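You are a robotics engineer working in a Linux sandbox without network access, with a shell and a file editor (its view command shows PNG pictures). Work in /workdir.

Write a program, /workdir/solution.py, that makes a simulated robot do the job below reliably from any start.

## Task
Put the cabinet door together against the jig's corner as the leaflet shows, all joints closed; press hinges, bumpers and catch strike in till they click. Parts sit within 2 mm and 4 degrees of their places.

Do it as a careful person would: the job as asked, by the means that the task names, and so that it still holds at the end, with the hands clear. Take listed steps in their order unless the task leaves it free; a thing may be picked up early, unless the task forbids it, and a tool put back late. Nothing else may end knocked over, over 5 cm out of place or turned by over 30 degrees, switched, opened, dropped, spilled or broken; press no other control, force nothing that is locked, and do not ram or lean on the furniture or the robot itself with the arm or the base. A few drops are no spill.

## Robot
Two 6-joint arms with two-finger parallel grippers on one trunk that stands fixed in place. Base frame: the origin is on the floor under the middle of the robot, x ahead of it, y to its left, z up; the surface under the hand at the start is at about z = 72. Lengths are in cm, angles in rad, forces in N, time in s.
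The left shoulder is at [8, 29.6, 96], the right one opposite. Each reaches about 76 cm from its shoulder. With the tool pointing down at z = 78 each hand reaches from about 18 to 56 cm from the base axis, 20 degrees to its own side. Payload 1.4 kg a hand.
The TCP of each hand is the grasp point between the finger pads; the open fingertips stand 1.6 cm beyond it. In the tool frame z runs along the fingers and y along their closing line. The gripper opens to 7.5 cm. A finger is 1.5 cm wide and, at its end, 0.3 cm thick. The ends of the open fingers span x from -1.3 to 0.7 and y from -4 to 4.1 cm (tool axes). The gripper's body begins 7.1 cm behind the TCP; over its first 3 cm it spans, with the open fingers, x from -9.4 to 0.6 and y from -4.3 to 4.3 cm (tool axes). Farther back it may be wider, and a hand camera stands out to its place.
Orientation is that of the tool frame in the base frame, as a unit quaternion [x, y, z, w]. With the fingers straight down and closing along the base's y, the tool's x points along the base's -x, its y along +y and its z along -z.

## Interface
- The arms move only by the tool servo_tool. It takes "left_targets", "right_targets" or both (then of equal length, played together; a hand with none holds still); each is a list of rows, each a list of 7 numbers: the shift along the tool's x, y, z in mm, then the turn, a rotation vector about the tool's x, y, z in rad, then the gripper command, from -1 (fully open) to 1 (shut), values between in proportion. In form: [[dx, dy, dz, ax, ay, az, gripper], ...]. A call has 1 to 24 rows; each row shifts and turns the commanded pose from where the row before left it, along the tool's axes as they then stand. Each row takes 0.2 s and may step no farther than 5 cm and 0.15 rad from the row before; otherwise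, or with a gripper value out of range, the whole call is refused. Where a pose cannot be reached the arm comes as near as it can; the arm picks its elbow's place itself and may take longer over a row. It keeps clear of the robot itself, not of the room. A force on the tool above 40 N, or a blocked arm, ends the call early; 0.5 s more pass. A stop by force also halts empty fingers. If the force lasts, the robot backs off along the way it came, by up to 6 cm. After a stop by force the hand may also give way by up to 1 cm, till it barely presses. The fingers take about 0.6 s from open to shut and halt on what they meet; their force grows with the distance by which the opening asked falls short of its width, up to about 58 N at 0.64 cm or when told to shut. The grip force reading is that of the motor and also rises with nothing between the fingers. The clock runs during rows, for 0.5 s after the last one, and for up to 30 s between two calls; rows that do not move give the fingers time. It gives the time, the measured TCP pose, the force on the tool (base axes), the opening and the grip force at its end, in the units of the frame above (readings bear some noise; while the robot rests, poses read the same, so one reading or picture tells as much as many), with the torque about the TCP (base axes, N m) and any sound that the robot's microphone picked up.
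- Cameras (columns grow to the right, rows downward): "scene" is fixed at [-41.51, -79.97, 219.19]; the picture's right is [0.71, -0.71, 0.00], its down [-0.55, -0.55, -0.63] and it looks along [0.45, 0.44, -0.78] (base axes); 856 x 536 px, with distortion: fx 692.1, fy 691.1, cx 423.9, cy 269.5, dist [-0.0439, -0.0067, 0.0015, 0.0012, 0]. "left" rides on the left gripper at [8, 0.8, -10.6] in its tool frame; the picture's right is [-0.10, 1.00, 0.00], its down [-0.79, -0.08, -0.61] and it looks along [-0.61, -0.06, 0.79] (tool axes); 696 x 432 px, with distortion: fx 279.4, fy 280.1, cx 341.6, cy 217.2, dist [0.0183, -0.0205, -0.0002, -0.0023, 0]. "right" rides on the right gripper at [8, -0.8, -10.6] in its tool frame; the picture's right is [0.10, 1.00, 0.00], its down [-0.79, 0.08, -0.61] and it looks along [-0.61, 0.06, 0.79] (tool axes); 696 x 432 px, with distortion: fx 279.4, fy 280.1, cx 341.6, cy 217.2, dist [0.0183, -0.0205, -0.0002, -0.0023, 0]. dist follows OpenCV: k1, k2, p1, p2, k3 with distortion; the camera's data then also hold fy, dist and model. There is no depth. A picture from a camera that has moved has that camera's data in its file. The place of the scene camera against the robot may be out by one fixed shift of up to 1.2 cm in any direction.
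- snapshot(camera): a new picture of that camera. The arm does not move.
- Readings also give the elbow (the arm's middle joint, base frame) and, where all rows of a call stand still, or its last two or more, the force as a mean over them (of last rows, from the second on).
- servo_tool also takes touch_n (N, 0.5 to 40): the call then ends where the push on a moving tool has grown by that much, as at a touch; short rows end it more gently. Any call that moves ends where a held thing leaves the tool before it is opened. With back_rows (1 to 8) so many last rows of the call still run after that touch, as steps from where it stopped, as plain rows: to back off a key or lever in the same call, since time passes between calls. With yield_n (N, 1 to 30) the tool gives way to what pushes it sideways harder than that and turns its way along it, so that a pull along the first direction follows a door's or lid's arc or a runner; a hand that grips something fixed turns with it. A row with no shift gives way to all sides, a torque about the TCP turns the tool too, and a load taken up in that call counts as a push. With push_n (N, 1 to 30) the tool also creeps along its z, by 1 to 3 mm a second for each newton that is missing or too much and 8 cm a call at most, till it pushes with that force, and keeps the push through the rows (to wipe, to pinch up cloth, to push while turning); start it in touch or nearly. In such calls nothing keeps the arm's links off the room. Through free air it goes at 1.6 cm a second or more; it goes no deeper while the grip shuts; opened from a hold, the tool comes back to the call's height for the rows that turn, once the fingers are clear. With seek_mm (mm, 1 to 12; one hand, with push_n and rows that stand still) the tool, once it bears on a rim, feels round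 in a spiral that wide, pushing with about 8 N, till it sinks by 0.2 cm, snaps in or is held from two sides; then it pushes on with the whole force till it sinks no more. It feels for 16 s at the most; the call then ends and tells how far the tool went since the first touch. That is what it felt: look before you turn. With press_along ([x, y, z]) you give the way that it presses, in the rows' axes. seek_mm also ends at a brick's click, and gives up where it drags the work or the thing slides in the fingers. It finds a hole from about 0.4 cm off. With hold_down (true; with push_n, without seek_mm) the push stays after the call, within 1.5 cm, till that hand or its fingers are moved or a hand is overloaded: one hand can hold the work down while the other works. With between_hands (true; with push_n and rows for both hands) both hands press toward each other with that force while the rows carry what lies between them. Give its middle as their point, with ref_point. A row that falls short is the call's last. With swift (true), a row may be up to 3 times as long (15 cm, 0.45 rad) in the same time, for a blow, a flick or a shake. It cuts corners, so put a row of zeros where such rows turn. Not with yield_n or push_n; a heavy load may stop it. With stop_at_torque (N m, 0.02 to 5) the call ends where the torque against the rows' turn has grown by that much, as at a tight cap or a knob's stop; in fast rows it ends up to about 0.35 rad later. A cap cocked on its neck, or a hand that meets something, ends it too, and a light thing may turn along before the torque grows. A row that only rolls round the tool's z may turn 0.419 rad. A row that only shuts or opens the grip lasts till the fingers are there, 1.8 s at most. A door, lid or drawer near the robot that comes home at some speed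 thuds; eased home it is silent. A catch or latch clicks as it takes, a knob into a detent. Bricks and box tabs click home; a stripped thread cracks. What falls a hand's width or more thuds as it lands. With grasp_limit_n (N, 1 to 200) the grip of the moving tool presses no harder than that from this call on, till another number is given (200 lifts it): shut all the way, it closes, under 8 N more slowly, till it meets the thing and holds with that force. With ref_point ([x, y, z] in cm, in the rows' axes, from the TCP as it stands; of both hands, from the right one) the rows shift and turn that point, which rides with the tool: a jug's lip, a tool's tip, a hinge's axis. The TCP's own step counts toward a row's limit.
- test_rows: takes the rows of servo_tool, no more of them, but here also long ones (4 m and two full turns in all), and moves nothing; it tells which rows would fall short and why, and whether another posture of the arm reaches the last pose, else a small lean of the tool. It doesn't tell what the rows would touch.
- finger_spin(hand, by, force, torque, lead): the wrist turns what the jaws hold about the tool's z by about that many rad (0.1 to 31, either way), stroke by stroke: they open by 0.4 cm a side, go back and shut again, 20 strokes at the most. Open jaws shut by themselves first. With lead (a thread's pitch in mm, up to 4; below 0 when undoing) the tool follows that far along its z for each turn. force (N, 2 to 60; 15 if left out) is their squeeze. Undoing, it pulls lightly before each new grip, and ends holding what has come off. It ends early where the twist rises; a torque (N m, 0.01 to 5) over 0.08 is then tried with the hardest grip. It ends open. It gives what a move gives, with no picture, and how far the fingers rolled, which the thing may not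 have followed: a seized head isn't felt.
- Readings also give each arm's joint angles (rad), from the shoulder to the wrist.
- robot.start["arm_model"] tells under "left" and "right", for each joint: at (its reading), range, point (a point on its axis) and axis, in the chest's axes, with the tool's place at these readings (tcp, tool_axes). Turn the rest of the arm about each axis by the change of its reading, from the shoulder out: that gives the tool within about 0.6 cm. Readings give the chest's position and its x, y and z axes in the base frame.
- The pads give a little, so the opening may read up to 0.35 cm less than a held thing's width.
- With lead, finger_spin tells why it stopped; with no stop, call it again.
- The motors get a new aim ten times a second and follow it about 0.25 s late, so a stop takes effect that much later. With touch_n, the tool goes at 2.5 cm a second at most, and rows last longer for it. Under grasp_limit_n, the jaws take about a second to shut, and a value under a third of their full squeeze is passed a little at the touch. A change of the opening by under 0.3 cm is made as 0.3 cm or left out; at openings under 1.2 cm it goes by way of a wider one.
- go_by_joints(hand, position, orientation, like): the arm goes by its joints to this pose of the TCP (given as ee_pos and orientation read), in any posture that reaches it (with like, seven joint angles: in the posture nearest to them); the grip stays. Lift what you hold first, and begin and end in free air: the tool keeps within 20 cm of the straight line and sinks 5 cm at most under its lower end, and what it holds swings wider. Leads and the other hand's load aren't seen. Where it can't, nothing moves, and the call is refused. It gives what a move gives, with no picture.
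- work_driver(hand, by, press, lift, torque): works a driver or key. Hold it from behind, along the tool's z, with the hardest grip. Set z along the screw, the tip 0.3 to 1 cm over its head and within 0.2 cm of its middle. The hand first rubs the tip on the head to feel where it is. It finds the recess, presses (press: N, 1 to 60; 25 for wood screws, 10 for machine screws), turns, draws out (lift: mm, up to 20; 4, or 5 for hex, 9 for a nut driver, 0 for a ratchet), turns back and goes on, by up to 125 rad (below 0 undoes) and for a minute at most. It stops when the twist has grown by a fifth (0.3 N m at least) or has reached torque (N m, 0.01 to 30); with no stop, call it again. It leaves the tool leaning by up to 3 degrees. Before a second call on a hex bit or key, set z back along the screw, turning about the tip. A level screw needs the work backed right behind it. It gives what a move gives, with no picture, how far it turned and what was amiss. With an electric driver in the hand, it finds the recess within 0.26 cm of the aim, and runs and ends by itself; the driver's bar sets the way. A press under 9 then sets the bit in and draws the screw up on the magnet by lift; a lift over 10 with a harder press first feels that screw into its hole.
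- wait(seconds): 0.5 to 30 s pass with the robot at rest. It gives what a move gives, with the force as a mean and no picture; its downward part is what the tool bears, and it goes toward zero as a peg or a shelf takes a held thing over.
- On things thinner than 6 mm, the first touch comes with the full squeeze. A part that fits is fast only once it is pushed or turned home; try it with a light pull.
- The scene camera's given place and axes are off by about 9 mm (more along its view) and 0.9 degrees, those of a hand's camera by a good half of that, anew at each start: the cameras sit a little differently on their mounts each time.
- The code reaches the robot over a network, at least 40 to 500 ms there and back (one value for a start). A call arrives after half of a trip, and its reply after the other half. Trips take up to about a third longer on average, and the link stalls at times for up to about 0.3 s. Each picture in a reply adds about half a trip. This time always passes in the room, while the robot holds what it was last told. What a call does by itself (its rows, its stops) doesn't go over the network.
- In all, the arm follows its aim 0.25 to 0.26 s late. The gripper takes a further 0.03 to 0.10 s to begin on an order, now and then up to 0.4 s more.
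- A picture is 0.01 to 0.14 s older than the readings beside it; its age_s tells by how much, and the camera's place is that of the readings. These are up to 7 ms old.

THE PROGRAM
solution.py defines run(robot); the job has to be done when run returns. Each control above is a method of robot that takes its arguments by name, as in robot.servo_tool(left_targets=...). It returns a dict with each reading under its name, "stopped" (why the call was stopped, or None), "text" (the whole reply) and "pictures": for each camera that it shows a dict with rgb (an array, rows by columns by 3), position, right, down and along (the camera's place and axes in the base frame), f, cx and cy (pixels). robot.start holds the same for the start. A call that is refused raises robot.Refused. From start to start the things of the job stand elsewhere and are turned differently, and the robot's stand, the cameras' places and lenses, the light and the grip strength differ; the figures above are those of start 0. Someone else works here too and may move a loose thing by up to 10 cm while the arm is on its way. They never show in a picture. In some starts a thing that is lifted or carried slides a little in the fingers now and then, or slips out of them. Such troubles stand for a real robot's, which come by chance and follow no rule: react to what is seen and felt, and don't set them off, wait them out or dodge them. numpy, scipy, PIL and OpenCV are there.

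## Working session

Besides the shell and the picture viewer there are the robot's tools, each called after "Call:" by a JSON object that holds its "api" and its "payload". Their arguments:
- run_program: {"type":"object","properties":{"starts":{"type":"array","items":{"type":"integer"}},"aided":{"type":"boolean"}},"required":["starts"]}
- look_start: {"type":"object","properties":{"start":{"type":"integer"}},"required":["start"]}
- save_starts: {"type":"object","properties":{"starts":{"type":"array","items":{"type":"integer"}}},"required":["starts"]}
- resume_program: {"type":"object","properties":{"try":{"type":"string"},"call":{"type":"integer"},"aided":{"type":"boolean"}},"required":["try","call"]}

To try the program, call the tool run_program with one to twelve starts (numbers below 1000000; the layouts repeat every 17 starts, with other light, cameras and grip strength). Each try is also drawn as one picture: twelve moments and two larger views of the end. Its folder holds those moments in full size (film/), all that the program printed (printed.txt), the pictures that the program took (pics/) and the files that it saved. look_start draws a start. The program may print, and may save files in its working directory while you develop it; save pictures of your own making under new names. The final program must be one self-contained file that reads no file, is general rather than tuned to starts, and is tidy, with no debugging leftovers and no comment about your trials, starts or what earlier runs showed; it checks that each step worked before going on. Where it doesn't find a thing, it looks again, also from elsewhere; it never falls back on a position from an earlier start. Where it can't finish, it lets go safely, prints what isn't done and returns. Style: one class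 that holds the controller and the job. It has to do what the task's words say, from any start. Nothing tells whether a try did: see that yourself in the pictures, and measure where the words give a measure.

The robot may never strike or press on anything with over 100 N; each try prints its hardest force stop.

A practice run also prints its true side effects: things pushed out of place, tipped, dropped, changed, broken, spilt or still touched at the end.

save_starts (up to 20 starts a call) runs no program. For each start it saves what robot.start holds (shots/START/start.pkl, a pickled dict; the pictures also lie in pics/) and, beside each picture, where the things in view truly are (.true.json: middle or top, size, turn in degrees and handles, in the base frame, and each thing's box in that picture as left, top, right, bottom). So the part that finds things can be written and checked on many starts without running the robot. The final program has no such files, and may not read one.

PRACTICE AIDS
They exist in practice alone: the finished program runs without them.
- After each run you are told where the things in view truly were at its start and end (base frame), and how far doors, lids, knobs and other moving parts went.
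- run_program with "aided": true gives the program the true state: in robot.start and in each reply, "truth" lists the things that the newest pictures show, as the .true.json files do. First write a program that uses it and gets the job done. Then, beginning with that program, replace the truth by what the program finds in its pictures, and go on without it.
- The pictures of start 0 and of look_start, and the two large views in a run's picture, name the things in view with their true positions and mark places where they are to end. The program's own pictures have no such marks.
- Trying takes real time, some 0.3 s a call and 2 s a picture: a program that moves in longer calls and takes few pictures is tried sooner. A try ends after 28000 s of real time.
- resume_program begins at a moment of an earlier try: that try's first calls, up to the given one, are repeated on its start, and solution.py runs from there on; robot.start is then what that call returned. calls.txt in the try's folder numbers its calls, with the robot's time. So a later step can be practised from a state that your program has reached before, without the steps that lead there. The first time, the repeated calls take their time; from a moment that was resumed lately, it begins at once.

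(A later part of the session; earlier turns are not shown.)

```bash
cd /workdir/dev; cat src/40_plan* src/50_class*
```

```text
# ---------------------------------------------------------------- room to move

RADII = np.array([0, 0.125, 0.25, 0.5, 1, 2], np.float32)
ATTITUDES = aimed(0, 0, 0, *grid(np.arange(-180, 180, 15), np.arange(-45, 61, 15), np.arange(-45, 46, 15)).T)


def raise_map(heights, thing):
    """Raises a height map to the thing's upper faces."""
    for piece, faces in zip(placed(thing.kind, thing.pose), thing.kind.faces):
        first, last = (np.clip((ends[:2] - MAP_LOW) / CELL + 1, 0, heights.shape).astype(int)
                       for ends in (piece.min(0) - CELL, piece.max(0)))
        patch = heights[first[0]:last[0], first[1]:last[1]]
        faces = faces @ inv(thing.pose)
        slopes = np.where(faces[:, 2] < 0, np.minimum(faces[:, 2], -1e-3), np.maximum(faces[:, 2], 1e-3))
        places = MAP_LOW + CELL * grid(*map(np.arange, first, last))
        levels = -(places @ faces[:, :2].T + faces[:, 3] - 0.02) / slopes
        top, bottom = levels[:, slopes > 0].min(1), levels[:, slopes < 0].max(1)
        np.maximum(patch, np.where(top >= bottom, top - 0.02, BENCH).reshape(patch.shape), out=patch, casting="unsafe")


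def grown(heights):
    """The height map with everything on it made wider by each of RADII."""
    discs = [cv2.getStructuringElement(cv2.MORPH_ELLIPSE, (2 * round(radius / CELL) + 1,) * 2) for radius in RADII]
    return np.stack([cv2.dilate(heights, disc) for disc in discs], -1)


def gaps(relief, points):
    """How far points are from what the map shows. Height counts double, as it is the better known."""
    return np.minimum(RADII, 2 * (points[..., 2:].astype(np.float32) - under(relief, points))).max(-1)


def gripper_points(opening):
    """Points on the gripper, its camera and its wrist, and how many times more room than the fingertips each wants."""
    levels = [1.6, 1.25, 0.9, 0.3, -0.4, -1, -1.6, -2.4, -3.5, -4.7, -6]
    sections = np.column_stack([np.interp(levels, FINGER[::-1, 0], column[::-1]) for column in FINGER.T])
    points = np.concatenate([
        *finger_points(opening, sections, np.linspace(0, 1, 4)),
        grid(np.linspace(-10.7, 0.6, 5), np.linspace(-4.3, 4.3, 5), [-7.1]), grid([-10.7, -5, 0.6], [-4.6, 0, 4.6], [-10.1]),
        grid([6.5, 10.2], [-2.6, 0, 2.6], [-13.5, -8.9]), grid([3.5, 11.6], [-2.6, 0, 2.6], [-11]),
        lathe([(4.5, -14), (4.5, -19)], WRIST[0], sides=8)])
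    return points, np.interp(points[:, 2], [-7, 0], [4, 1])


def room(arm, relief, tools, opening, load=None, least_slack=0.04):
    """The room round the gripper at these poses, by its tightest point; below zero if the arm cannot get there."""
    points, wants = gripper_points(opening)
    if load is not None:
        points, wants = np.concatenate([points, load]), np.r_[wants, np.full(len(load), 2)]
    flat, points = tools.reshape(-1, 4, 4).astype(np.float32), points.astype(np.float32)
    result, reached = np.full(len(flat), -1.0), np.flatnonzero(flat[:, 2, 2] < 0.5)
    reached = reached[(gaps(relief, apply(flat[reached], points[::23])) > -2).all(1)]
    joints = joints_for(arm, flat[reached])
    reached, joints = reached[slack(joints) > least_slack], joints[slack(joints) > least_slack]
    for first in range(0, len(reached), 500):
        batch = slice(first, first + 500)
        frames, spots = forward(arm.hand, joints[batch]), apply(flat[reached[batch]], points)
        body = off_body(apply(frames[:, -1], points[::2])).min(1)
        forearm = gaps(relief, (base_of(arm) @ frames[:, 3])[:, None, :3, 3] + 4 * np.r_[np.eye(3), -np.eye(3)]).min(1)
        result[reached[batch]] = np.min([(gaps(relief, spots) / wants).min(1), body / 2, forearm / 4], 0)
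    return np.maximum(result, -1).reshape(tools.shape[:-2])


def strain(arm, tools):
    """A cost for postures near the joints' limits, across the trunk or at full stretch."""
    joints = joints_for(arm, tools)
    stretch = np.interp(joints[..., 2], [0.3, 0.7, 0.9], [24, 1.5, 0])
    return 0.1 / np.maximum(slack(joints), 0.01) + 5 * np.maximum(joints[..., 0] - 0.8, 0) + stretch


def awkwardness(arm, relief, tools, opening, hover=2.5):
    """The cost of working at these poses, coming straight down to them; infinite where that cannot be done."""
    clear = room(arm, relief, tools, opening)
    costs, fine = np.full(clear.shape, np.inf), clear > 0.1
    reached = slack(joints_for(arm, pose(hover * Z) @ tools[fine])) > 0.03
    costs[fine] = np.where(reached, 0.5 / clear[fine] + strain(arm, tools[fine]), np.inf)
    return costs


def route(arm, relief, goal, load):
    """The lowest way through free air to the goal, as poses to go to in turn."""
    ends = np.array([arm.tool, goal])
    least_slack = min(0.04, slack(joints_for(arm, ends)).min() - 0.02)

    def shortfall(stops):
        path = np.concatenate([between(arm, *pair, np.linspace(0, 1, 25)) for pair in zip(stops, stops[1:])])
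        away = length(twist_between(ends[:, None], path) * np.repeat([1, 12], 3)).min(0)
        wanted = np.minimum(0.45, 0.2 * away - 0.3)
        return np.maximum(wanted - room(arm, relief, path, arm.opening, load, least_slack), 0).sum()

    to_shoulder = (base_of(arm) @ forward(arm.hand, arm.joints)[0] - ends)[:, :3, 3] * (X + Y)
    to_ease = to_shoulder - 36 * unit(to_shoulder)
    ways = [[arm.tool, goal]]
    for back, up in sorted(grid([0, 3, 7, 12, 20], [0, 2, 4, 7, 11, 16, 22]).tolist(), key=sum)[1:]:
        rises = np.maximum(ends[:, 2, 3].min() + up - ends[:, 2, 3], 0)
        ways.append([arm.tool, *pose(to_ease * back / 20 + np.outer(rises, Z)) @ ends, goal])
    return next((way for way in ways if shortfall(way) == 0), None) or min(ways, key=shortfall)


# ---------------------------------------------------------------- grasps

def lowest(tools, opening=0):
    """How far the fingers reach down from the TCP."""
    return (finger_points(opening).reshape(-1, 3) @ np.swapaxes(tools[..., :3, :3], -1, -2))[..., 2].min(-1)


def board_grasps(kind, pitches):
    """Tool poses in a board's frame with the fingers on its long sides, what each costs, and the width between them."""
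    depths, spans = ([0.7], [0, 1.5, 3, 8.4]) if kind is PLANK else ([0.62, 1.4], np.array([0, 0.15, 0.3]) * kind.half.max())
    flip, pitch, depth, shift = grid([0, 180], pitches, depths, np.unique([spans, np.negative(spans)])).T
    tools = aimed(0, 0, 0, flip, pitch)
    tools[:, 0, 3] = shift - apply(tools, [[-0.15, 0, 1.3]])[:, 0, 0]
    tools[:, 2, 3] = kind.half[2] - depth - lowest(tools)
    costs = np.abs(shift) / 3 + (pitch / 30) ** 2 / depth + 1 / depth
    return turned(Z, 0 if kind is RAIL else 90) @ tools, costs, 2 * kind.half[:2].min()


def arm_grasps(pitches):
    """The same for the sides of a hinge's arm."""
    flip, pitch, height, depth = grid([0, 180], pitches, [3.2, 4.4, 5.4], [0.6, 1.1]).T
    tools = pose(0.6 * X + np.outer(height, Z)) @ aimed(0, 0, 0, flip, pitch) @ pose(np.outer(depth - 1.6, Z) + 0.2 * X)
    return tools, np.abs(height - 4.2) / 2 + 1 / depth, 1.7


def under_pads(tools, points):
    """How far inside the fingers' outline these points lie, seen along the closing line."""
    x, _, z = np.moveaxis(apply(inv(tools), points), -1, 0)
    return np.min([1.6 - z, FINGER_FRONT - x, x - np.interp(z, FINGER[::-1, 0], FINGER[::-1, 1])], 0)


def end_on(middle, headings, depths, shifts):
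    """Tool poses that close along a part's axis. They come from these headings, to these depths past the axis."""
    heading, flip, depth, shift = grid(headings, [0, 180], depths, shifts).T
    return (pose(middle * Z) @ turned(Z, heading) @ turned(Y, -90) @ turned(Z, 90 + flip)
            @ pose(np.outer(depth - 1.6, Z) + np.outer(shift + 0.2, X)))


def cup_grasps(headings):
    """Grasps across the rim of a hinge's cup and the pin next to it, clear of the foot of the arm."""
    tools = end_on(-0.55, headings, np.arange(-0.9, 0.7, 0.25), np.arange(-2.25, 2.3, 0.25))
    rim_cover = under_pads(tools, lathe([(1.45, 0)], sides=48)).max(1)
    pin_cover = under_pads(tools, [[-0.95, -2.35, 0], [-0.95, 2.35, 0]]).max(1)
    foot = -under_pads(tools, grid([0.27, 0.6, 0.95], [-0.64, 0, 0.64], [0])).max(1)
    margin = np.minimum(foot, np.maximum(rim_cover, pin_cover + 0.15) + 0.5 * np.clip(np.minimum(rim_cover, pin_cover), -0.2, 0.3))
    return tools[margin > 0.35], 2 / margin[margin > 0.35], 1.25


def head_grasps(kind, pitches):
    """The same for the round head of a bumper or the strike; the more of its side the pads cover, the better."""
    radius, height = kind.pieces[0][16, ::2]
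    flip, pitch, depth, shift = grid([0, 180], pitches, [0.15, 0.3, 0.5], [-0.25, 0, 0.25]).T
    tools = pose(height / 2 * Z) @ aimed(0, 0, 0, flip, pitch) @ pose(np.outer(depth - 1.6, Z) + np.outer(shift + 0.16, X))
    cover = np.clip(0.5 + under_pads(tools, np.linspace(0, height, 9)[:, None] * Z) / 0.5, 0, 1).mean(1)
    return tools[cover > 0.55], 8 * (1 - cover[cover > 0.55]), 2 * radius


def grasps_of(kind, spacing):
    """All grasps for a kind of thing, at pitches so many degrees apart, with their costs and widths."""
    pitches = np.arange(-165, 166, spacing)
    if kind.rims is not None:
        families = [board_grasps(kind, pitches[np.abs(pitches - 5) < 52])]
    elif kind is HINGE:
        families = [arm_grasps(pitches), cup_grasps(pitches[np.abs(pitches) < 53])]
    else:
        families = [head_grasps(kind, pitches[np.abs(pitches) < 143])]
    if kind is BUMPER:
        families.append((end_on(0.1, [0], [0.2], [-0.25, 0, 0.25]), np.tile([6, 4, 6], 2), 2))
    return [np.concatenate(part) for part in zip(*((tools, costs, np.full(len(tools), width)) for tools, costs, width in families))]


def outline(kind):
    """Points all round a thing, close enough together to check its room by."""
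    if kind.rims is None:
        return kind.points[::3]
    counts = np.ceil(kind.half[:2] * 1.5).astype(int) + 1
    bottom = grid(*(np.linspace(-half, half, count) for half, count in zip(kind.half, counts)), [-kind.half[2]])
    return np.concatenate([kind.points, bottom[(np.abs(bottom[:, :2]) > kind.half[:2] - 0.01).any(1)]])


def levelled(thing):
    """The pose that a thing is taken by, and how much lower the fingers then go.

    A plank that leans is taken more nearly level than it lies, with the lower finger just on the bench.
    """
    if thing.kind is not PLANK or abs(thing.pose[2, 0]) < 0.1:
        return thing.pose, 0
    tilt = np.arcsin(thing.pose[2, 0])
    frame = thing.pose @ pose(turn=(tilt - np.clip(tilt, -0.15, 0.15)) * Y)
    rise = max(apply(thing.pose, PLANK.points)[:, 2].min(), BENCH) + 0.35 - apply(frame, PLANK.points)[:, 2].min()
    return pose(rise * Z) @ frame, 0.2
# ---------------------------------------------------------------- the job

# Where the left hand looks from at first (x, y, z, yaw, pitch, lean); the right one does the same 50 cm to the right.
SURVEY = np.array([[30, 50, 86, 15, -8, 0], [45, 50, 87, 0, 25, 0], [40, 44, 86, -50, 10, 0], [30, 36, 92, -10, -20, 25],
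                   [45, 28, 90, 0, 15, 0], [42, 20, 86, 40, 35, 0], [46, 12, 88, -15, 20, -20], [32, 12, 87, -65, -10, 0],
                   [28, 22, 88, 0, -22, 0], [36, 30, 88, 65, -5, 0], [40, 38, 86, -15, 42, -15]])
SWEEP = np.array([[-15, 20, 0], [8, 20, 0], [-13, -14, 0], [8, -38, 0], [10, -54, 0], [-2, -56, 0], [-15, -54, 0]])
RAY = unit(np.array([-8, 0, 11.6]))  # in the tool's axes, the line of sight to the fingertips
SIGHT = np.array([-0.33, 0, 0.944])  # in the tool's axes, the line of sight that passes just under the fingertips
BENCH_LOW, BENCH_HIGH = np.array([-28, -67]), np.array([20, 31])


class DoorJob:
    def __init__(self, robot):
        self.robot, self.clicks = robot, 0
        self.troubles = RuntimeError, ValueError, cv2.error, robot.Refused
        self.arms = self.left, self.right = [SimpleNamespace(
            hand=hand, state=np.r_[JOINT_ERRORS.ravel(), np.zeros(12)], mount=drawn_mount(hand), bench=None, joints=None,
            drift=np.zeros(6), lead=np.zeros(6), trim=np.zeros(6), force=np.zeros(3), point=FINGERTIP, asked=FULL_OPENING,
            held=None, grasp=None, origin=None, parked=False)
            for hand in HANDS]
        self.read(robot.start)
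        for arm in self.arms:
            arm.command = arm.reading
        self.things, self.anchors, self.wall = [], [], None
        self.clutter = np.full(np.round((MAP_HIGH - MAP_LOW) / CELL).astype(int), BENCH, np.float32)

    # ------------------------------------------------------------ controller

    def read(self, reply):
        """Takes in a reply. The joints' readings are coarser than the tool's, so they are worked out from that."""
        for arm in self.arms:
            hand = arm.hand
            reading = pose(reply[f"{hand}_ee_pos"], Rotation.from_quat(reply[f"{hand}_orientation"]).as_rotvec())
            by_joints = forward(hand, np.delete(reply[f"{hand}_joint angles"], 2))[-1]
            arm.reading = nudged(reading, twist_between(reading, by_joints) * np.repeat([0, 0.5], 3))
            joints = inverse(hand, arm.reading)
            if arm.joints is not None:
                arm.drift = np.clip(arm.drift + (joints - arm.joints) / 0.004, -1, 1)
            arm.joints, arm.terms = joints, error_terms(arm, joints, arm.force)
            arm.tool = true_frames(hand, arm.state, joints, arm.terms)[-1]
            arm.opening = reply[f"{hand}_opening"]
            if arm.held:
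                arm.held.pose = arm.tool @ inv(arm.grasp)
        self.reply = reply
        heard = reply.get("text", "").partition("heard:")[2].partition("\n")[0]
        self.clicks += "snap" in heard or "click" in heard

    def play(self, *moves, **options):
        """Plays paths of commanded poses, given as (arm, path); true if nothing stopped them."""
        rows = {}
        for arm, path in moves:
            steps = inv(np.concatenate([[arm.command], path[:-1]])) @ path
            grip = np.full(len(path), 1 - 2 * arm.asked / FULL_OPENING)
            rows[f"{arm.hand}_targets"] = np.column_stack([10 * steps[:, :3, 3], rotvec(steps), grip]).tolist()
        for first in range(0, len(path), 24):
            self.read(self.robot.servo_tool(**{key: part[first:first + 24] for key, part in rows.items()}, **options))
            stopped = (self.reply["stopped"] or any(words in self.reply["text"] for words in ("out of reach", "commanded pose"))
                       or any(arm.held and arm.opening < 0.5 for arm, _ in moves))
            if stopped:
                self.note("STOPPED", self.reply["stopped"])
                break
        for arm, path in moves:
            arm.command = path[-1]
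            if stopped:
                self.anchor(arm)
        return not stopped

    def anchor(self, arm):
        """Makes the commanded pose known again after a call that was cut short, by setting it to where the tool is."""
        arm.command, arm.lead, arm.force = arm.reading, np.zeros(6), np.zeros(3)
        try:
            self.read(self.robot.go_by_joints(
                hand=arm.hand, position=arm.reading[:3, 3].tolist(), like=list(self.reply[f"{arm.hand}_joint angles"]),
                orientation=Rotation.from_matrix(arm.reading[:3, :3]).as_quat().tolist()))
        except self.robot.Refused as error:
            self.note("anchor refused", error)
            arm.trim = np.zeros(6)

    def commands(self, arm, path, force):
        """What to command so that the tool truly follows a path and comes to exert a force: the joints are soft."""
        joints, forces = joints_for(arm, path), np.linspace(arm.force, force, len(path))
        joints -= (error_terms(arm, joints, forces)[:, 1:] * arm.state[6:18].reshape(2, 6)).sum(1)
        give = bearing(arm, forward(arm.hand, joints), forces) / STIFFNESS
        for step, target in zip(np.diff(joints, axis=0), joints[1:]):
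            arm.lead = np.clip(arm.lead + 3 * step, -FRICTION, FRICTION)
            target += arm.lead + arm.trim
        arm.force = np.array(force, float)
        return forward(arm.hand, np.clip(joints + give, *LIMITS + [[0.01], [-0.01]])[1:])[:, -1]

    def move(self, *ways, pace=4.0, force=(0, 0, 0), **options):
        """Moves each arm through its true poses, given as (arm, pose, ...), at so many cm a row; true unless stopped."""
        paths = [[arm.tool] for arm, *_ in ways]
        for leg in range(1, len(ways[0])):
            for count in itertools.count(1 + int(length((force - ways[0][0].force) * [1, 1, 0.25]))):
                parts = [between(way[0], path[-1], way[leg], eased(count)) for way, path in zip(ways, paths)]
                steps = np.concatenate([inv(part[:-1]) @ part[1:] for part in parts])
                swings = np.concatenate([np.diff(joints_for(way[0], part)[:, :4], axis=0) for way, part in zip(ways, parts)])
                turn = max(length(rotvec(steps)).max(), np.abs(swings).max())
                if length(steps[:, :3, 3]).max() <= pace and turn <= min(0.12, pace / 15) or count > 70:
                    break
            for path, part in zip(paths, parts):
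                path.extend(part[1:])
        moves = [(way[0], self.commands(way[0], np.array(path), force)) for way, path in zip(ways, paths)]
        moves = [(arm, np.concatenate([path, path[[-1, -1]]])) for arm, path in moves]
        for arm, _ in moves:
            arm.parked = False
        return self.play(*((arm, reachable_steps(arm.command, path)) for arm, path in moves), **options)

    def settle(self, arm, goal, tolerance=0.12):
        """Corrects a free arm till its tool is at the goal; returns how far off it stays."""
        for _ in range(6):
            error = twist_between(arm.tool, goal)
            if length(error * np.repeat([1, 4], 3)) < tolerance or length(error[:3]) > 1.5:
                break
            arm.trim = np.clip(arm.trim + 0.55 * (joints_for(arm, goal) - joints_for(arm, arm.tool)), -0.04, 0.04)
            self.move((arm, goal))
        return length(arm.tool[:3, 3] - goal[:3, 3])

    def set_fingers(self, opening, *arms, **options):
        for arm in arms:
            arm.asked = float(np.clip(opening, 0, FULL_OPENING))
        self.play(*((arm, np.array([arm.command] * 3)) for arm in arms), **options)

    def rest(self, arm):
        for _ in range(4):
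            before = arm.reading
            self.read(self.robot.wait(seconds=0.5))
            if length(before[:3, 3] - arm.reading[:3, 3]) < 0.1:
                break
            self.note("restless", length(before[:3, 3] - arm.reading[:3, 3]))

    def snapshot(self, arm):
        """A view from a hand's camera, once the arm has come to rest."""
        self.rest(arm)
        picture = self.robot.snapshot(camera=arm.hand)["pictures"][arm.hand]
        lens = np.array([[picture["f"], 0, picture["cx"] - 0.5], [0, picture["fy"], picture["cy"] - 0.5], [0, 0, 1]])
        view = SimpleNamespace(hand=arm.hand, rgb=picture["rgb"], lens=lens, distortion=np.array(picture["dist"], float),
                               joints=arm.joints, terms=arm.terms, opening=arm.opening, pose=arm.tool @ arm.mount)
        view.clear = clear_of_gripper(view, arm.mount)
        if arm.bench is not None:
            view.tones = toned(view.rgb, arm.bench)
        return view

    # ------------------------------------------------------------ calibration and survey

    def calibrate_cameras(self):
        """Finds how each camera sits on its hand, by the fingers' outline against the wall."""
        least = dict.fromkeys(HANDS, np.inf)
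        for height, pitch in ((104, 68), (110, 80), (101, 58)):
            self.move((self.left, aimed(40, 40, height, 0, pitch)), (self.right, aimed(40, -25, height, 0, pitch)))
            views = []
            for opening in (FULL_OPENING, 4):
                self.set_fingers(opening, *self.arms)
                views.append([self.snapshot(arm) for arm in self.arms])
            for arm, own in zip(self.arms, zip(*views)):
                twist, misfit = mount_from_fingers(arm.hand, own)
                self.note("fingers", arm.hand, round(misfit, 2))
                if misfit < least[arm.hand]:
                    least[arm.hand], arm.state[18:24], arm.mount = misfit, twist, nudged(drawn_mount(arm.hand), twist)
            if max(least.values()) < 0.6:
                break

    def calibrate_arms(self):
        """Finds each arm's errors and the jig, whose frame is the world from here on."""
        self.set_fingers(0, *self.arms)
        for shift in ([0, 0, 0], [1, -4, 3], [-2, 4, 5]):
            views = []
            for stand in pose(shift) @ np.array([aimed(*row) for row in SURVEY]):
                self.move((self.left, stand), (self.right, pose(-50 * Y) @ stand))
                views.append([self.snapshot(arm) for arm in self.arms])
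                if all(self.locate_jig(arm, list(own)) for arm, own in zip(self.arms, zip(*views))):
                    for arm in self.arms:
                        self.register(arm)
                    return
        raise RuntimeError("the jig isn't seen")

    def locate_jig(self, arm, views):
        """Works out an arm's errors from its views of the bench; true if they then show the jig."""
        arm.views = views
        arm.prior, arm.information = calibration(views, arm.state[18:24], 73)
        for view, camera in zip(views, modelled_cameras(views, arm.prior)[0]):
            view.pose = camera
        side = 25 * HANDS[arm.hand]
        arm.bench = bench_tone(views, plane([25, side - 30], [62, side + 30], 0.7, 72))
        for view in views:
            view.tones = toned(view.rgb, arm.bench)
        jig, share = find_jig(views)
        self.note("jig", arm.hand, round(share, 2), jig[:3, 3])
        arm.prior[24:30] = np.r_[inv(jig)[:3, 3], rotvec(inv(jig))]
        arm.information[24:30, 24:30] = np.diag(np.repeat([1, 0.015], 3) ** -2)
        return share > 0.5

    def register(self, arm, boards=()):
        """Improves an arm's calibration by the edges of the jig and of these boards in its first views."""
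        things = [(JIG, np.eye(4), np.zeros((0, 6)))] + [(thing.kind, thing.pose, freedom_of(thing.kind)) for thing in boards]
        state = registration(arm.views, arm.prior, arm.information, things)
        arm.state, arm.mount = state[:30], nudged(drawn_mount(arm.hand), state[18:24])
        self.read(self.reply)
```

```bash
cd /workdir/dev; sed -n 1,400p src/60_handle.py
```

```text
    def survey(self):
        """Finds all parts and whatever is in the way, and lets the boards improve the calibration."""
        views = self.left.views + self.right.views
        leaflet = best_fit(LEAFLET, pose(grid([2], [-13, -11.5, -10], [BENCH])), views, loose(0.3, 0, 0, 1), 1)[0]
        self.things, self.wall = [thing_at(JIG, np.eye(4)), thing_at(LEAFLET, leaflet)], find_wall(views)
        self.anchors = self.things[:1]
        for kind in (*BOARDS, BLOCK):
            frame, score = self.spot(kind, views, BENCH_LOW, BENCH_HIGH, 3)[0]
            if score > 0.4:
                self.things.append(thing_at(kind, frame))
        for arm in self.arms:
            self.register(arm, [thing for thing in self.things[2:] if (thing.pose[1, 3] > 0) == (arm is self.left)])
        self.clutter = clutter(views, self.things, self.wall)
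        views += self.sweep()
        for kind in (*BOARDS, *HARDWARE):
            if len(self.all(kind)) < (*BOARDS, *HARDWARE).count(kind):
                self.things.append(self.find(kind, views, BENCH_LOW, BENCH_HIGH) or self.search(kind))
                self.clutter = clutter(views, self.things, self.wall)

    def others(self, *without):
        return [thing for thing in self.things if not any(thing is other for other in without)]

    def all(self, kind):
        return [thing for thing in self.things if thing.kind is kind]

    def sweep(self, distance=27):
        """Pictures of the whole bench from above."""
        return [view for spot in SWEEP for view in self.look(spot + np.zeros(3), distance)]

    def plain(self, kind, views, *without):
        """The views without the known things that could be taken for one of this kind."""
        alike = [thing for thing in self.others(*without) if thing.kind.colour in LOOK_ALIKE[kind.colour]]
        pieces = [piece for thing in alike for piece in placed(thing.kind, thing.pose)]
        pieces += FENCES + RACK if kind.colour == WOOD else wall_pieces(self.wall) if kind.colour != RUBBER else []
        return [masked(view, pieces) for view in views]

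    def spot(self, kind, views, low, high, count):
        """Poses within these bounds at which the views seem to show a new thing of this kind, with their scores, the best first."""
        plain, fits = self.plain(kind, views), []
        ground = self.heights(self.things[:2] if kind.rims is not None else [thing for thing in self.things if thing.kind.rims is not None])
        if kind is not HINGE:
            ground = np.where(self.clutter > 3.5, self.clutter, np.maximum(ground, 0.2 if kind is PLANK else BENCH))
        for guess in proposals(kind, plain, low, high, ground, count):
            if kind.rims is None:
                guesses = likely_poses(kind, plain, guess, 2.5 if kind is HINGE else 1)
            else:
                guesses = guess @ turned(Z, [0, 180][:2 // len(kind.turns)])
            fits.append(max((judged(kind, guess, views, plain) for guess in guesses), key=lambda fit: fit[1]))
        return sorted(fits, key=lambda fit: -fit[1])

    def find(self, kind, views, low, high):
        """A new thing of this kind within these bounds, or None. What the views leave in doubt gets a closer look."""
        best, least = None, 0.55
        for frame, score in self.spot(kind, views, low, high, 4):
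            self.note("find", kind.name, round(score, 2), frame[:3, 3], frame[:3, 2])
            if 0.3 < score < 0.66 and least < 0.6:
                middle = apply(frame, [kind.middle])[0]
                frame, score = self.spot(kind, self.look(middle, viewing_distance(kind), 2), middle[:2] - 3, middle[:2] + 3, 1)[0]
                self.note(" close", round(score, 2), frame[:3, 3], frame[:3, 2])
            if score > least:
                best, least = thing_at(kind, frame), score
        return best

    def search(self, kind):
        for distance in (32, 24):
            thing = self.find(kind, self.sweep(distance), BENCH_LOW, BENCH_HIGH)
            if thing:
                return thing
        raise RuntimeError(f"no {kind.name} is seen")

    def find_again(self, thing):
        """Looks for a thing where it was last, then round there, then all over the bench."""
        kind, middle = thing.kind, apply(thing.pose, [thing.kind.middle])[0] * [1, 1, 0] + Z
        views = self.look(middle, viewing_distance(kind) + 2, 2)
        frame, score = judged(kind, thing.pose, views, self.plain(kind, views, thing))
        self.note("again", kind.name, round(score, 2), frame[:3, 3])
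        if kind.rims is None and score > 0.64:
            thing.pose = frame
            return
        others = self.things = self.others(thing)
        try:
            low, high = np.maximum(middle[:2] - 13, BENCH_LOW), np.minimum(middle[:2] + 13, BENCH_HIGH)
            thing.pose = (self.find(kind, views, low, high) or self.search(kind)).pose
        finally:
            self.things = [*others, thing]

    # ------------------------------------------------------------ moving about and looking

    def heights(self, things):
        heights = np.full_like(self.clutter, BENCH)
        for thing in things:
            raise_map(heights, thing)
        return heights

    def relief(self, *without):
        """The height map of the bench, as grown() gives it, without these things and those in the hands."""
        return grown(np.maximum(self.clutter, self.heights(self.others(*without, self.left.held, self.right.held))))

    def travel(self, arm, goal):
        """Takes a hand through free air to a pose, with the other one out of its way."""
        other = self.right if arm is self.left else self.left
        if not other.parked:
            self.park(other)
        self.go(arm, goal)

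    def go(self, arm, goal):
        load = apply(inv(arm.grasp), outline(arm.held.kind)) if arm.held else None
        for _ in range(3):
            arm.trim = arm.trim / 2
            free = self.move((arm, *route(arm, self.relief(), goal, load)[1:]), pace=2.5 if arm.held else 4)
            self.check_hold(arm)
            if self.reply["stopped"]:
                raise RuntimeError(f"the {arm.hand} hand was {self.reply['stopped']}")
            if length(arm.tool[:3, 3] - goal[:3, 3]) > 1.5:
                self.rest(arm)
            if length(arm.tool[:3, 3] - goal[:3, 3]) <= 1.5:
                return
            self.note("OFF", twist_between(goal, arm.tool), free)
            if free:
                self.anchor(arm)
        raise RuntimeError(f"the {arm.hand} hand doesn't get where it is sent")

    def check_hold(self, arm):
        if arm.held and arm.opening < 0.5:
            raise RuntimeError(f"the {arm.held.kind.name} has slipped out")

    def look(self, point, distance, count=1):
        """Pictures of a point from about this distance, from as steeply above as can be, each from another side."""
        relief, views = self.relief(), []
        attitudes, distances = np.tile(ATTITUDES, (2, 1, 1)), np.repeat([distance, distance + 7], len(ATTITUDES))
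        stands = pose(point) @ attitudes @ pose(-np.array([8, 0, -10.6]) - np.outer(distances, SIGHT))
        sights = apply(attitudes, [SIGHT])[:, 0]
        rays_back = point + 0.5 * Z - sights[:, None] * np.arange(1, 12)[:, None]
        costs = 8 * (1 + sights[:, 2]) + distances / 3 + 3 * (under(relief, rays_back)[..., 0] > rays_back[..., 2]).any(1)
        costs = np.where(stands[:, 2, 3] > 6, costs, np.inf)
        costs = costs + [np.where(room(arm, relief, stands, arm.opening) > 0.45, strain(arm, stands), np.inf) for arm in self.arms]
        for _ in range(count):
            effort = [np.abs(joints_for(arm, stands) - arm.joints).max(1) / 2 + arm.parked for arm in self.arms]
            side, best = np.unravel_index((costs + effort).argmin(), costs.shape)
            if np.isinf(costs[side, best]):
                break
            self.travel(self.arms[side], stands[best])
            views.append(self.snapshot(self.arms[side]))
            costs += 6 * np.exp(-(length(sights - sights[best]) / 0.5) ** 2)
        return views

    def refit(self, thing, views, freedom, reach=0.6):
        """The pose near a thing's own that new pictures show it at, or None if it isn't there."""
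        kind = exposed(thing, self.relief(thing))
        if kind.rims is not None:
            hardware = [piece for other in self.things if other.kind.rims is None for piece in placed(other.kind, other.pose)]
            views = [masked(view, hardware) for view in views]
        plain = self.plain(kind, views, thing)
        frame, score, share = fitted(kind, thing.pose, views, plain, freedom, reach)
        if max(project(view, apply(frame, kind.points))[1].mean() for view in plain) < 0.4:
            score = max(score, share - 0.17)
        self.note("  fit", thing.kind.name, round(score, 2), round(share, 2), twist_between(thing.pose, frame), frame[:3, 3])
        return frame if score > (0.28 if kind.rims is None else 0.42) else None

    def confirm(self, thing, views, freedom=None, reach=0.6):
        """Updates a thing's pose from new pictures; true if it is there."""
        if freedom is None:
            freedom = loose(0.6, 0, 0, 4 if thing.kind.rims is not None else 10 * (abs(thing.pose[2, 2]) < 0.9 or thing.kind is HINGE))
        frame = self.refit(thing, views, freedom, reach)
        if frame is not None:
            shift_to(thing, frame)
        return frame is not None

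    def correction(self, view, spot):
        """The small move that puts a view right, by what it shows round a spot of the jig and of the boards fast in it."""
        rims = []
        for thing in self.anchors:
            points, directions = np.moveaxis(exposed(thing, self.relief(thing)).rims, 1, 0)
            rims.append(np.stack([apply(thing.pose, points) - spot, directions @ thing.pose[:3, :3].T], 1))
        hiding = [piece for thing in self.others(*self.anchors) for piece in placed(thing.kind, thing.pose)]
        frame, share = fit_edges(SimpleNamespace(colour=WOOD, rims=np.concatenate(rims), lengthwise=0 * X), pose(spot), [masked(view, hiding)],
                                 loose(0.2, 0.25, 0.4, 0.4), 0.5)
        self.note("  anchor %.2f" % share, twist_between(pose(spot), frame) * np.repeat([1, 57], 3))
        return pose(spot) @ inv(frame) if share > 0.35 else np.eye(4)

    def gauge(self, thing, arm=None):
        """Measures where a board lies in the jig, from where this hand is or else from above."""
        def shown(views, reach):
            for view in views:
                view.pose = self.correction(view, thing.pose[:3, 3]) @ view.pose
            return self.confirm(thing, views, reach=reach)

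        if not (arm and shown([self.snapshot(arm)], 0.6) or shown(self.look(thing.pose[:3, 3], 24, 2), 1.2)):
            raise RuntimeError(f"the {thing.kind.name} isn't where it was")

    def note(self, *words):
        print(f"[{self.reply['time']:.0f}]", *words)

    # ------------------------------------------------------------ carrying

    def stages(self, thing, relief):
        """Poses at which the thing could be put down for a new grip: on flat, free places before the robot.

        Hardware stays off the jig, but it may wait on the finished door: a bumper on the planks, the rest on the rails.
        """
        kind, places = thing.kind, grid(np.arange(-24, 0, 2.5), np.arange(-55.4, 26, 2.3), [0])
        places[:, 2] = under(relief, places)[:, 0]
        places = places[under(relief, places)[:, 5] < places[:, 2] + 0.7]
        x, _, z = places.T
        on_door = self.all(CATCH_STILE)[0].home & (np.abs(x + 11.5) < 3) & (np.abs(z - (1.22 if kind is BUMPER else 1.9)) < 0.05)
        on_floor, chosen = np.isclose(z, BENCH, atol=0.01) | np.isclose(z, 0, atol=0.01), []
        for index, rest in enumerate(kind.rests[:1 if kind is BUMPER else None]):
            poses = pose(places)[:, None] @ turned(Z, np.arange(0, 360, 30)) @ rest
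            points, feet = apply(poses, outline(kind)), apply(rest, outline(kind))[:, 2] < 0.3
            ground = under(relief, points) - z[:, None, None, None]
            fits = on_floor[:, None] & (points[..., 0].min(-1) > -29) & (kind.rims is not None or ~near_jig(points, 2.5))
            fits |= on_door[:, None] & (index == 0)
            fits &= (ground[..., 3].max(-1) < 0.05) & (ground[..., feet, 0].min(-1) > -0.05)
            worth = np.where(fits.any(1), fits.mean(1), -9) - 0.02 * length(places - apply(base_of(self.left), [[37, 0, 72]]))
            for _ in range(5):
                best = worth.argmax()
                chosen.append(poses[best][fits[best]])
                worth[length(places - places[best]) < max(9, length(kind.points[:, :2]).max())] = -99
        return np.concatenate(chosen)

    def plan(self, thing, goals, penalties, aside=False, skews=(0,), spacing=7.5):
        """The first step of the cheapest way to one of the goals: the hand, its grasp and opening, and where to let go.

        A thing that is to go aside, or is taken askew by one of these angles about the vertical, is only laid down again.
        """
        kind, (grasps, costs, widths) = thing.kind, grasps_of(thing.kind, spacing)
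        relief, around = self.relief(thing), self.relief()
        turns, blind, (lie, sink) = kind.turns, 6 if kind is HINGE else 14, levelled(thing)
        goals, penalties = (goals[:, None] @ turns).reshape(-1, 4, 4), np.repeat(penalties, len(turns))

        def holding(frames, relief, spare, blindness=0):
            tools = frames[:, None] @ grasps
            efforts = np.full((2, *tools.shape[:2]), np.inf)
            for (arm, effort), width in itertools.product(zip(self.arms, efforts), np.unique(widths)):
                level = (widths == width) & (np.abs(tools[..., 2, 1]) < 0.3)
                effort[level] = awkwardness(arm, relief, tools[level], min(width + spare, FULL_OPENING))
            return efforts + blindness * (kind.rims is None) * (1 + tools[..., 2, :3] @ RAY) ** 2

        def taking(skew):
            pivot = pose(apply(thing.pose, [4.4 * Z if kind is HINGE else kind.middle])[0])
            starts = pivot @ turned(Z, skew) @ inv(pivot) @ lie @ turns
            spares = np.array([0.6, 1.1, 1.9]) + abs(skew) * length(kind.points).max() ** 0.5 / 42
            extra = 30 * (starts[:, None] @ grasps)[..., 2, 1] ** 2 + abs(skew) / 8 + costs
            extra = np.where(np.isinf(holding(starts, relief, 0)) | (widths < 1.3) & (skew != 0), np.inf, extra)
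            return np.stack([holding(starts, around, spare, blind) + extra for spare in spares], 1), starts, spares, skew

        takes, starts, spares, skew = min(map(taking, skews), key=lambda way: way[0].min())
        first = takes.min((1, 2))
        if np.isinf(first.min()):
            return None
        stops, remaining, holds = goals, penalties, holding(goals, relief, 0.35, 4)
        if kind.rims is None:
            holds += (12 if kind is HINGE else 24) * (1 + (goals[:, None] @ grasps)[..., 2, 2])
        if aside or skew or (first[:, None] + holds + remaining[:, None]).min() > 17:
            stages = self.stages(thing, relief)
            between_holds = holding(stages, relief, 1.1, 1)
            stops, holds = np.concatenate([goals, stages]), np.concatenate([holds, between_holds], 1)
            retakes = between_holds + blind * (kind.rims is None) * (1 + (stages[:, None] @ grasps)[..., 2, :3] @ RAY) ** 2 + costs + 8
            remaining = np.r_[penalties, np.full(len(stages), np.inf)]
            for _ in range(3):
                remaining[len(goals):] = (retakes + (holds + remaining[:, None]).min(1)[:, None]).min((0, 2))
            remaining[:len(goals)] += np.inf if aside or skew else 0
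            remaining[(skew != 0) & (np.abs(stops[:, 2, 2] - thing.pose[2, 2]) > 0.3)] = np.inf
        total = first[:, None] + holds + remaining[:, None]
        side, stop, grasp = np.unravel_index(total.argmin(), total.shape)
        spare, start = np.unravel_index(takes[side, :, :, grasp].argmin(), takes.shape[1:3])
        self.note("plan", kind.name, self.arms[side].hand[0], "%.1f = %.1f+%.1f+%.1f+%.1f" % (total.min(), first[side, grasp] - costs[grasp], costs[grasp], holds[side, stop, grasp], remaining[stop]), "GOAL" if stop < len(goals) else "stage", stops[stop][:3, 3].round(1), stops[stop][2, 2].round(1),
                  "z", (starts[start] @ grasps[grasp])[:3, 2].round(2), (stops[stop] @ grasps[grasp])[:3, 2].round(2), "cam", (starts[start] @ grasps[grasp])[2, 0].round(1), (stops[stop] @ grasps[grasp])[2, 0].round(1), "w", widths[grasp], spares[spare].round(1), "SKEW %d" % skew if skew else "")
        if np.isinf(total.min()):
            return None
        return SimpleNamespace(arm=self.arms[side], take=inv(thing.pose) @ pose(-sink * Z) @ starts[start] @ grasps[grasp],
                               grasp=grasps[grasp], width=widths[grasp], opening=widths[grasp] + spares[spare],
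                               askew=skew != 0, release=stops[stop], last=stop < len(goals), cost=total.min())

    def descend(self, arm, goal, height):
        """Brings the tool straight down to the goal, correcting it at this height; returns how far off it stays."""
        self.move((arm, pose(height * Z) @ goal), pace=1)
        self.settle(arm, pose(height * Z) @ goal)
        self.move((arm, goal), pace=0.4)
        return length(arm.tool[:3, 3] - goal[:3, 3])

    def hover(self, arm, tool, height):
        """The pose this high over another, or as high as the arm gets."""
        poses = pose(np.linspace(height, 2, 8)[:, None] * Z) @ tool
        return poses[np.argmax(slack(joints_for(arm, poses)) > 0.04)]

    def touch(self, arm, tool):
        """Lowers the tool till it bears lightly on what it should meet at this pose; returns how much higher that is."""
        self.descend(arm, pose(-0.6 * Z) @ tool, 1.3)
        if arm.tool[2, 3] < tool[2, 3] - 0.35:
            self.move((arm, pose(-1.1 * Z) @ tool), pace=0.4)
        return arm.tool[2, 3] - tool[2, 3]

    def relax(self, arm):
        """Takes the force off the tool where it is."""
        arm.lead = np.zeros(6)
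        self.move((arm, arm.tool))

    def lift(self, arm, height):
        self.move((arm, self.hover(arm, arm.tool, height)), pace=1)

    def pick(self, thing, step):
        """Takes a thing as planned; false if it lies too far from where the plan had it."""
        arm, before, kind = step.arm, thing.pose, thing.kind
        self.set_fingers(step.opening, arm)
        for looked in (False, True):
            tool = thing.pose @ step.take
            self.travel(arm, self.hover(arm, tool, max(5 + 2.5 * min(tool[2, 0], 0), top_of(thing) + 1 - tool[2, 3] - lowest(tool))))
            seen = self.confirm(thing, [self.snapshot(arm)], loose(0.6, 0.1, 2, 10) if kind is HINGE else None)
            if not seen and not looked:
                self.find_again(thing)
            if length(twist_between(before, thing.pose) * [1, 1, 0, 2.5, 2.5, 2.5]) > 0.7:
                return False
            if seen:
                break
        tool, heights = thing.pose @ step.take, apply(thing.pose, kind.points)[:, 2]
        tips = tool[2, 3] + lowest(tool)
        height = min(heights.max() - tips, 1.5) + 0.4
        if kind is BUMPER and tips < heights.min() + 0.6:
            self.descend(arm, tool, height)
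            thing.pose = pose(self.touch(arm, pose((heights.min() - tips) * Z) @ tool) * Z) @ thing.pose
            self.note(" ground", thing.pose[2, 3] - before[2, 3])
            self.confirm(thing, [self.snapshot(arm)])
            tool, height = thing.pose @ step.take, 0.6
        self.descend(arm, tool, height)
        if self.settle(arm, tool, 0.15) > 0.5:
            raise RuntimeError(f"the fingers don't get round the {kind.name}")
        off = inv(tool) @ arm.tool
        self.set_fingers(0, arm)
        self.note(" closed", arm.opening, twist_between(tool, arm.tool))
        if abs(arm.opening + 0.1 - step.width) > (1 if step.askew else 0.35):
            self.set_fingers(step.opening, arm)
            raise RuntimeError(f"the fingers missed the {kind.name}")
        arm.held, arm.grasp, arm.origin = thing, step.grasp @ pose(off[:3, 3] * (X + Z), rotvec(off) * Y), thing.pose
        self.lift(arm, 4)
        self.check_grasp(arm)
        return True

    def check_grasp(self, arm):
        """Measures how the thing lies in the fingers. How far a small one is from the camera cannot be seen."""
        thing, zero = arm.held, np.zeros(3)
        size = length(thing.kind.points).max()
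        pivot = 0.08 if size > 2 else 0.05 * (1 - (arm.grasp[2, :3] @ RAY) ** 2)
        freedom = np.array([[*0.3 * np.cross(Y, RAY), *zero], [*min(0.3, size / 50) * RAY, *zero], [*0.03 * Y, *zero],
                            [*zero, *0.005 * X], [*zero, *pivot * Y], [*zero, *0.005 * Z]]) @ np.kron(np.eye(2), arm.tool[:3, :3].T)
        found = self.confirm(thing, [self.snapshot(arm)], freedom @ carried(apply(arm.tool, [Z])[0], thing.pose[:3, 3]).T)
        arm.grasp = inv(thing.pose) @ arm.tool
        self.note(" in hand", found, arm.opening, arm.grasp[:3, 3])
        self.check_hold(arm)

    def release(self, arm):
        """Lets go of the held thing where it is, and lifts the hand clear."""
        self.relax(arm)
        thing, arm.held = arm.held, None
        self.set_fingers(arm.opening + 0.7, arm)
        self.lift(arm, np.clip(top_of(thing) - arm.tool[2, 3] + 3, 4, 6))

    def put(self, arm, place):
        thing = arm.held
        self.travel(arm, self.hover(arm, place @ arm.grasp, 3))
        self.check_grasp(arm)
        higher = self.touch(arm, place @ arm.grasp)
        self.note(" put", round(higher, 2), twist_between(place, thing.pose))
        self.release(arm)
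        thing.pose = nudged(place, twist_between(place, thing.pose) * [1, 1, 0, 0, 0, 1])

    def fetch(self, thing, goals, penalties, aside=False):
        """Takes a thing in a grasp that gets it to one of the goals, putting it down on the way as needed."""
        for count in range(8):
            step = self.plan(thing, goals, penalties, aside)
            if step is None and thing.kind.rims is not None:
                self.loosen(thing, goals, 1.5 + count)
                continue
            step = step or self.plan(thing, goals, penalties, aside, np.arange(-60, 61, 10), 3)
            if step is None:
                break
            if self.pick(thing, step):
                if step.last or aside:
                    return step
                self.put(step.arm, step.release)
                if step.askew:
                    self.find_again(thing)
        raise RuntimeError(f"no hand gets the {thing.kind.name} to its place")

    def loosen(self, thing, goals, least):
        """Draws a board that no hand can take to a goal, by at least this much, to the nearest place where one can."""
        kind, relief = thing.kind, self.relief(thing)
        grasps, costs, widths = grasps_of(kind, 7.5)
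        shifts = np.multiply.outer(least + np.array([0, 1.5, 3.5, 6, 8.5]), apply(turned(Z, np.arange(0, 360, 22.5)), [X])).reshape(-1, 3)
        edge = apply(thing.pose, outline(kind))
        swept = edge + np.multiply.outer(np.linspace(0.4, 1, 6), shifts)[:, :, None]
        ground = under(relief, edge)[:, 0].max()
        shifts = shifts[(under(relief, swept)[..., 1].max((0, 2)) < ground + 0.05) & (swept[-1, :, :, 0].min(1) > -30)]
        tools = (pose(shifts)[:, None] @ thing.pose @ kind.turns)[:, :, None] @ grasps
        ends = (goals[:, None] @ kind.turns).reshape(-1, 1, 4, 4) @ grasps
        efforts = np.min([awkwardness(arm, relief, tools, widths[0] + 1.1) + costs
                          + awkwardness(arm, relief, ends, widths[0] + 0.35).min(0, initial=15) for arm in self.arms],
                         (0, 2, 3), initial=np.inf)
        if np.isinf(efforts).all():
```

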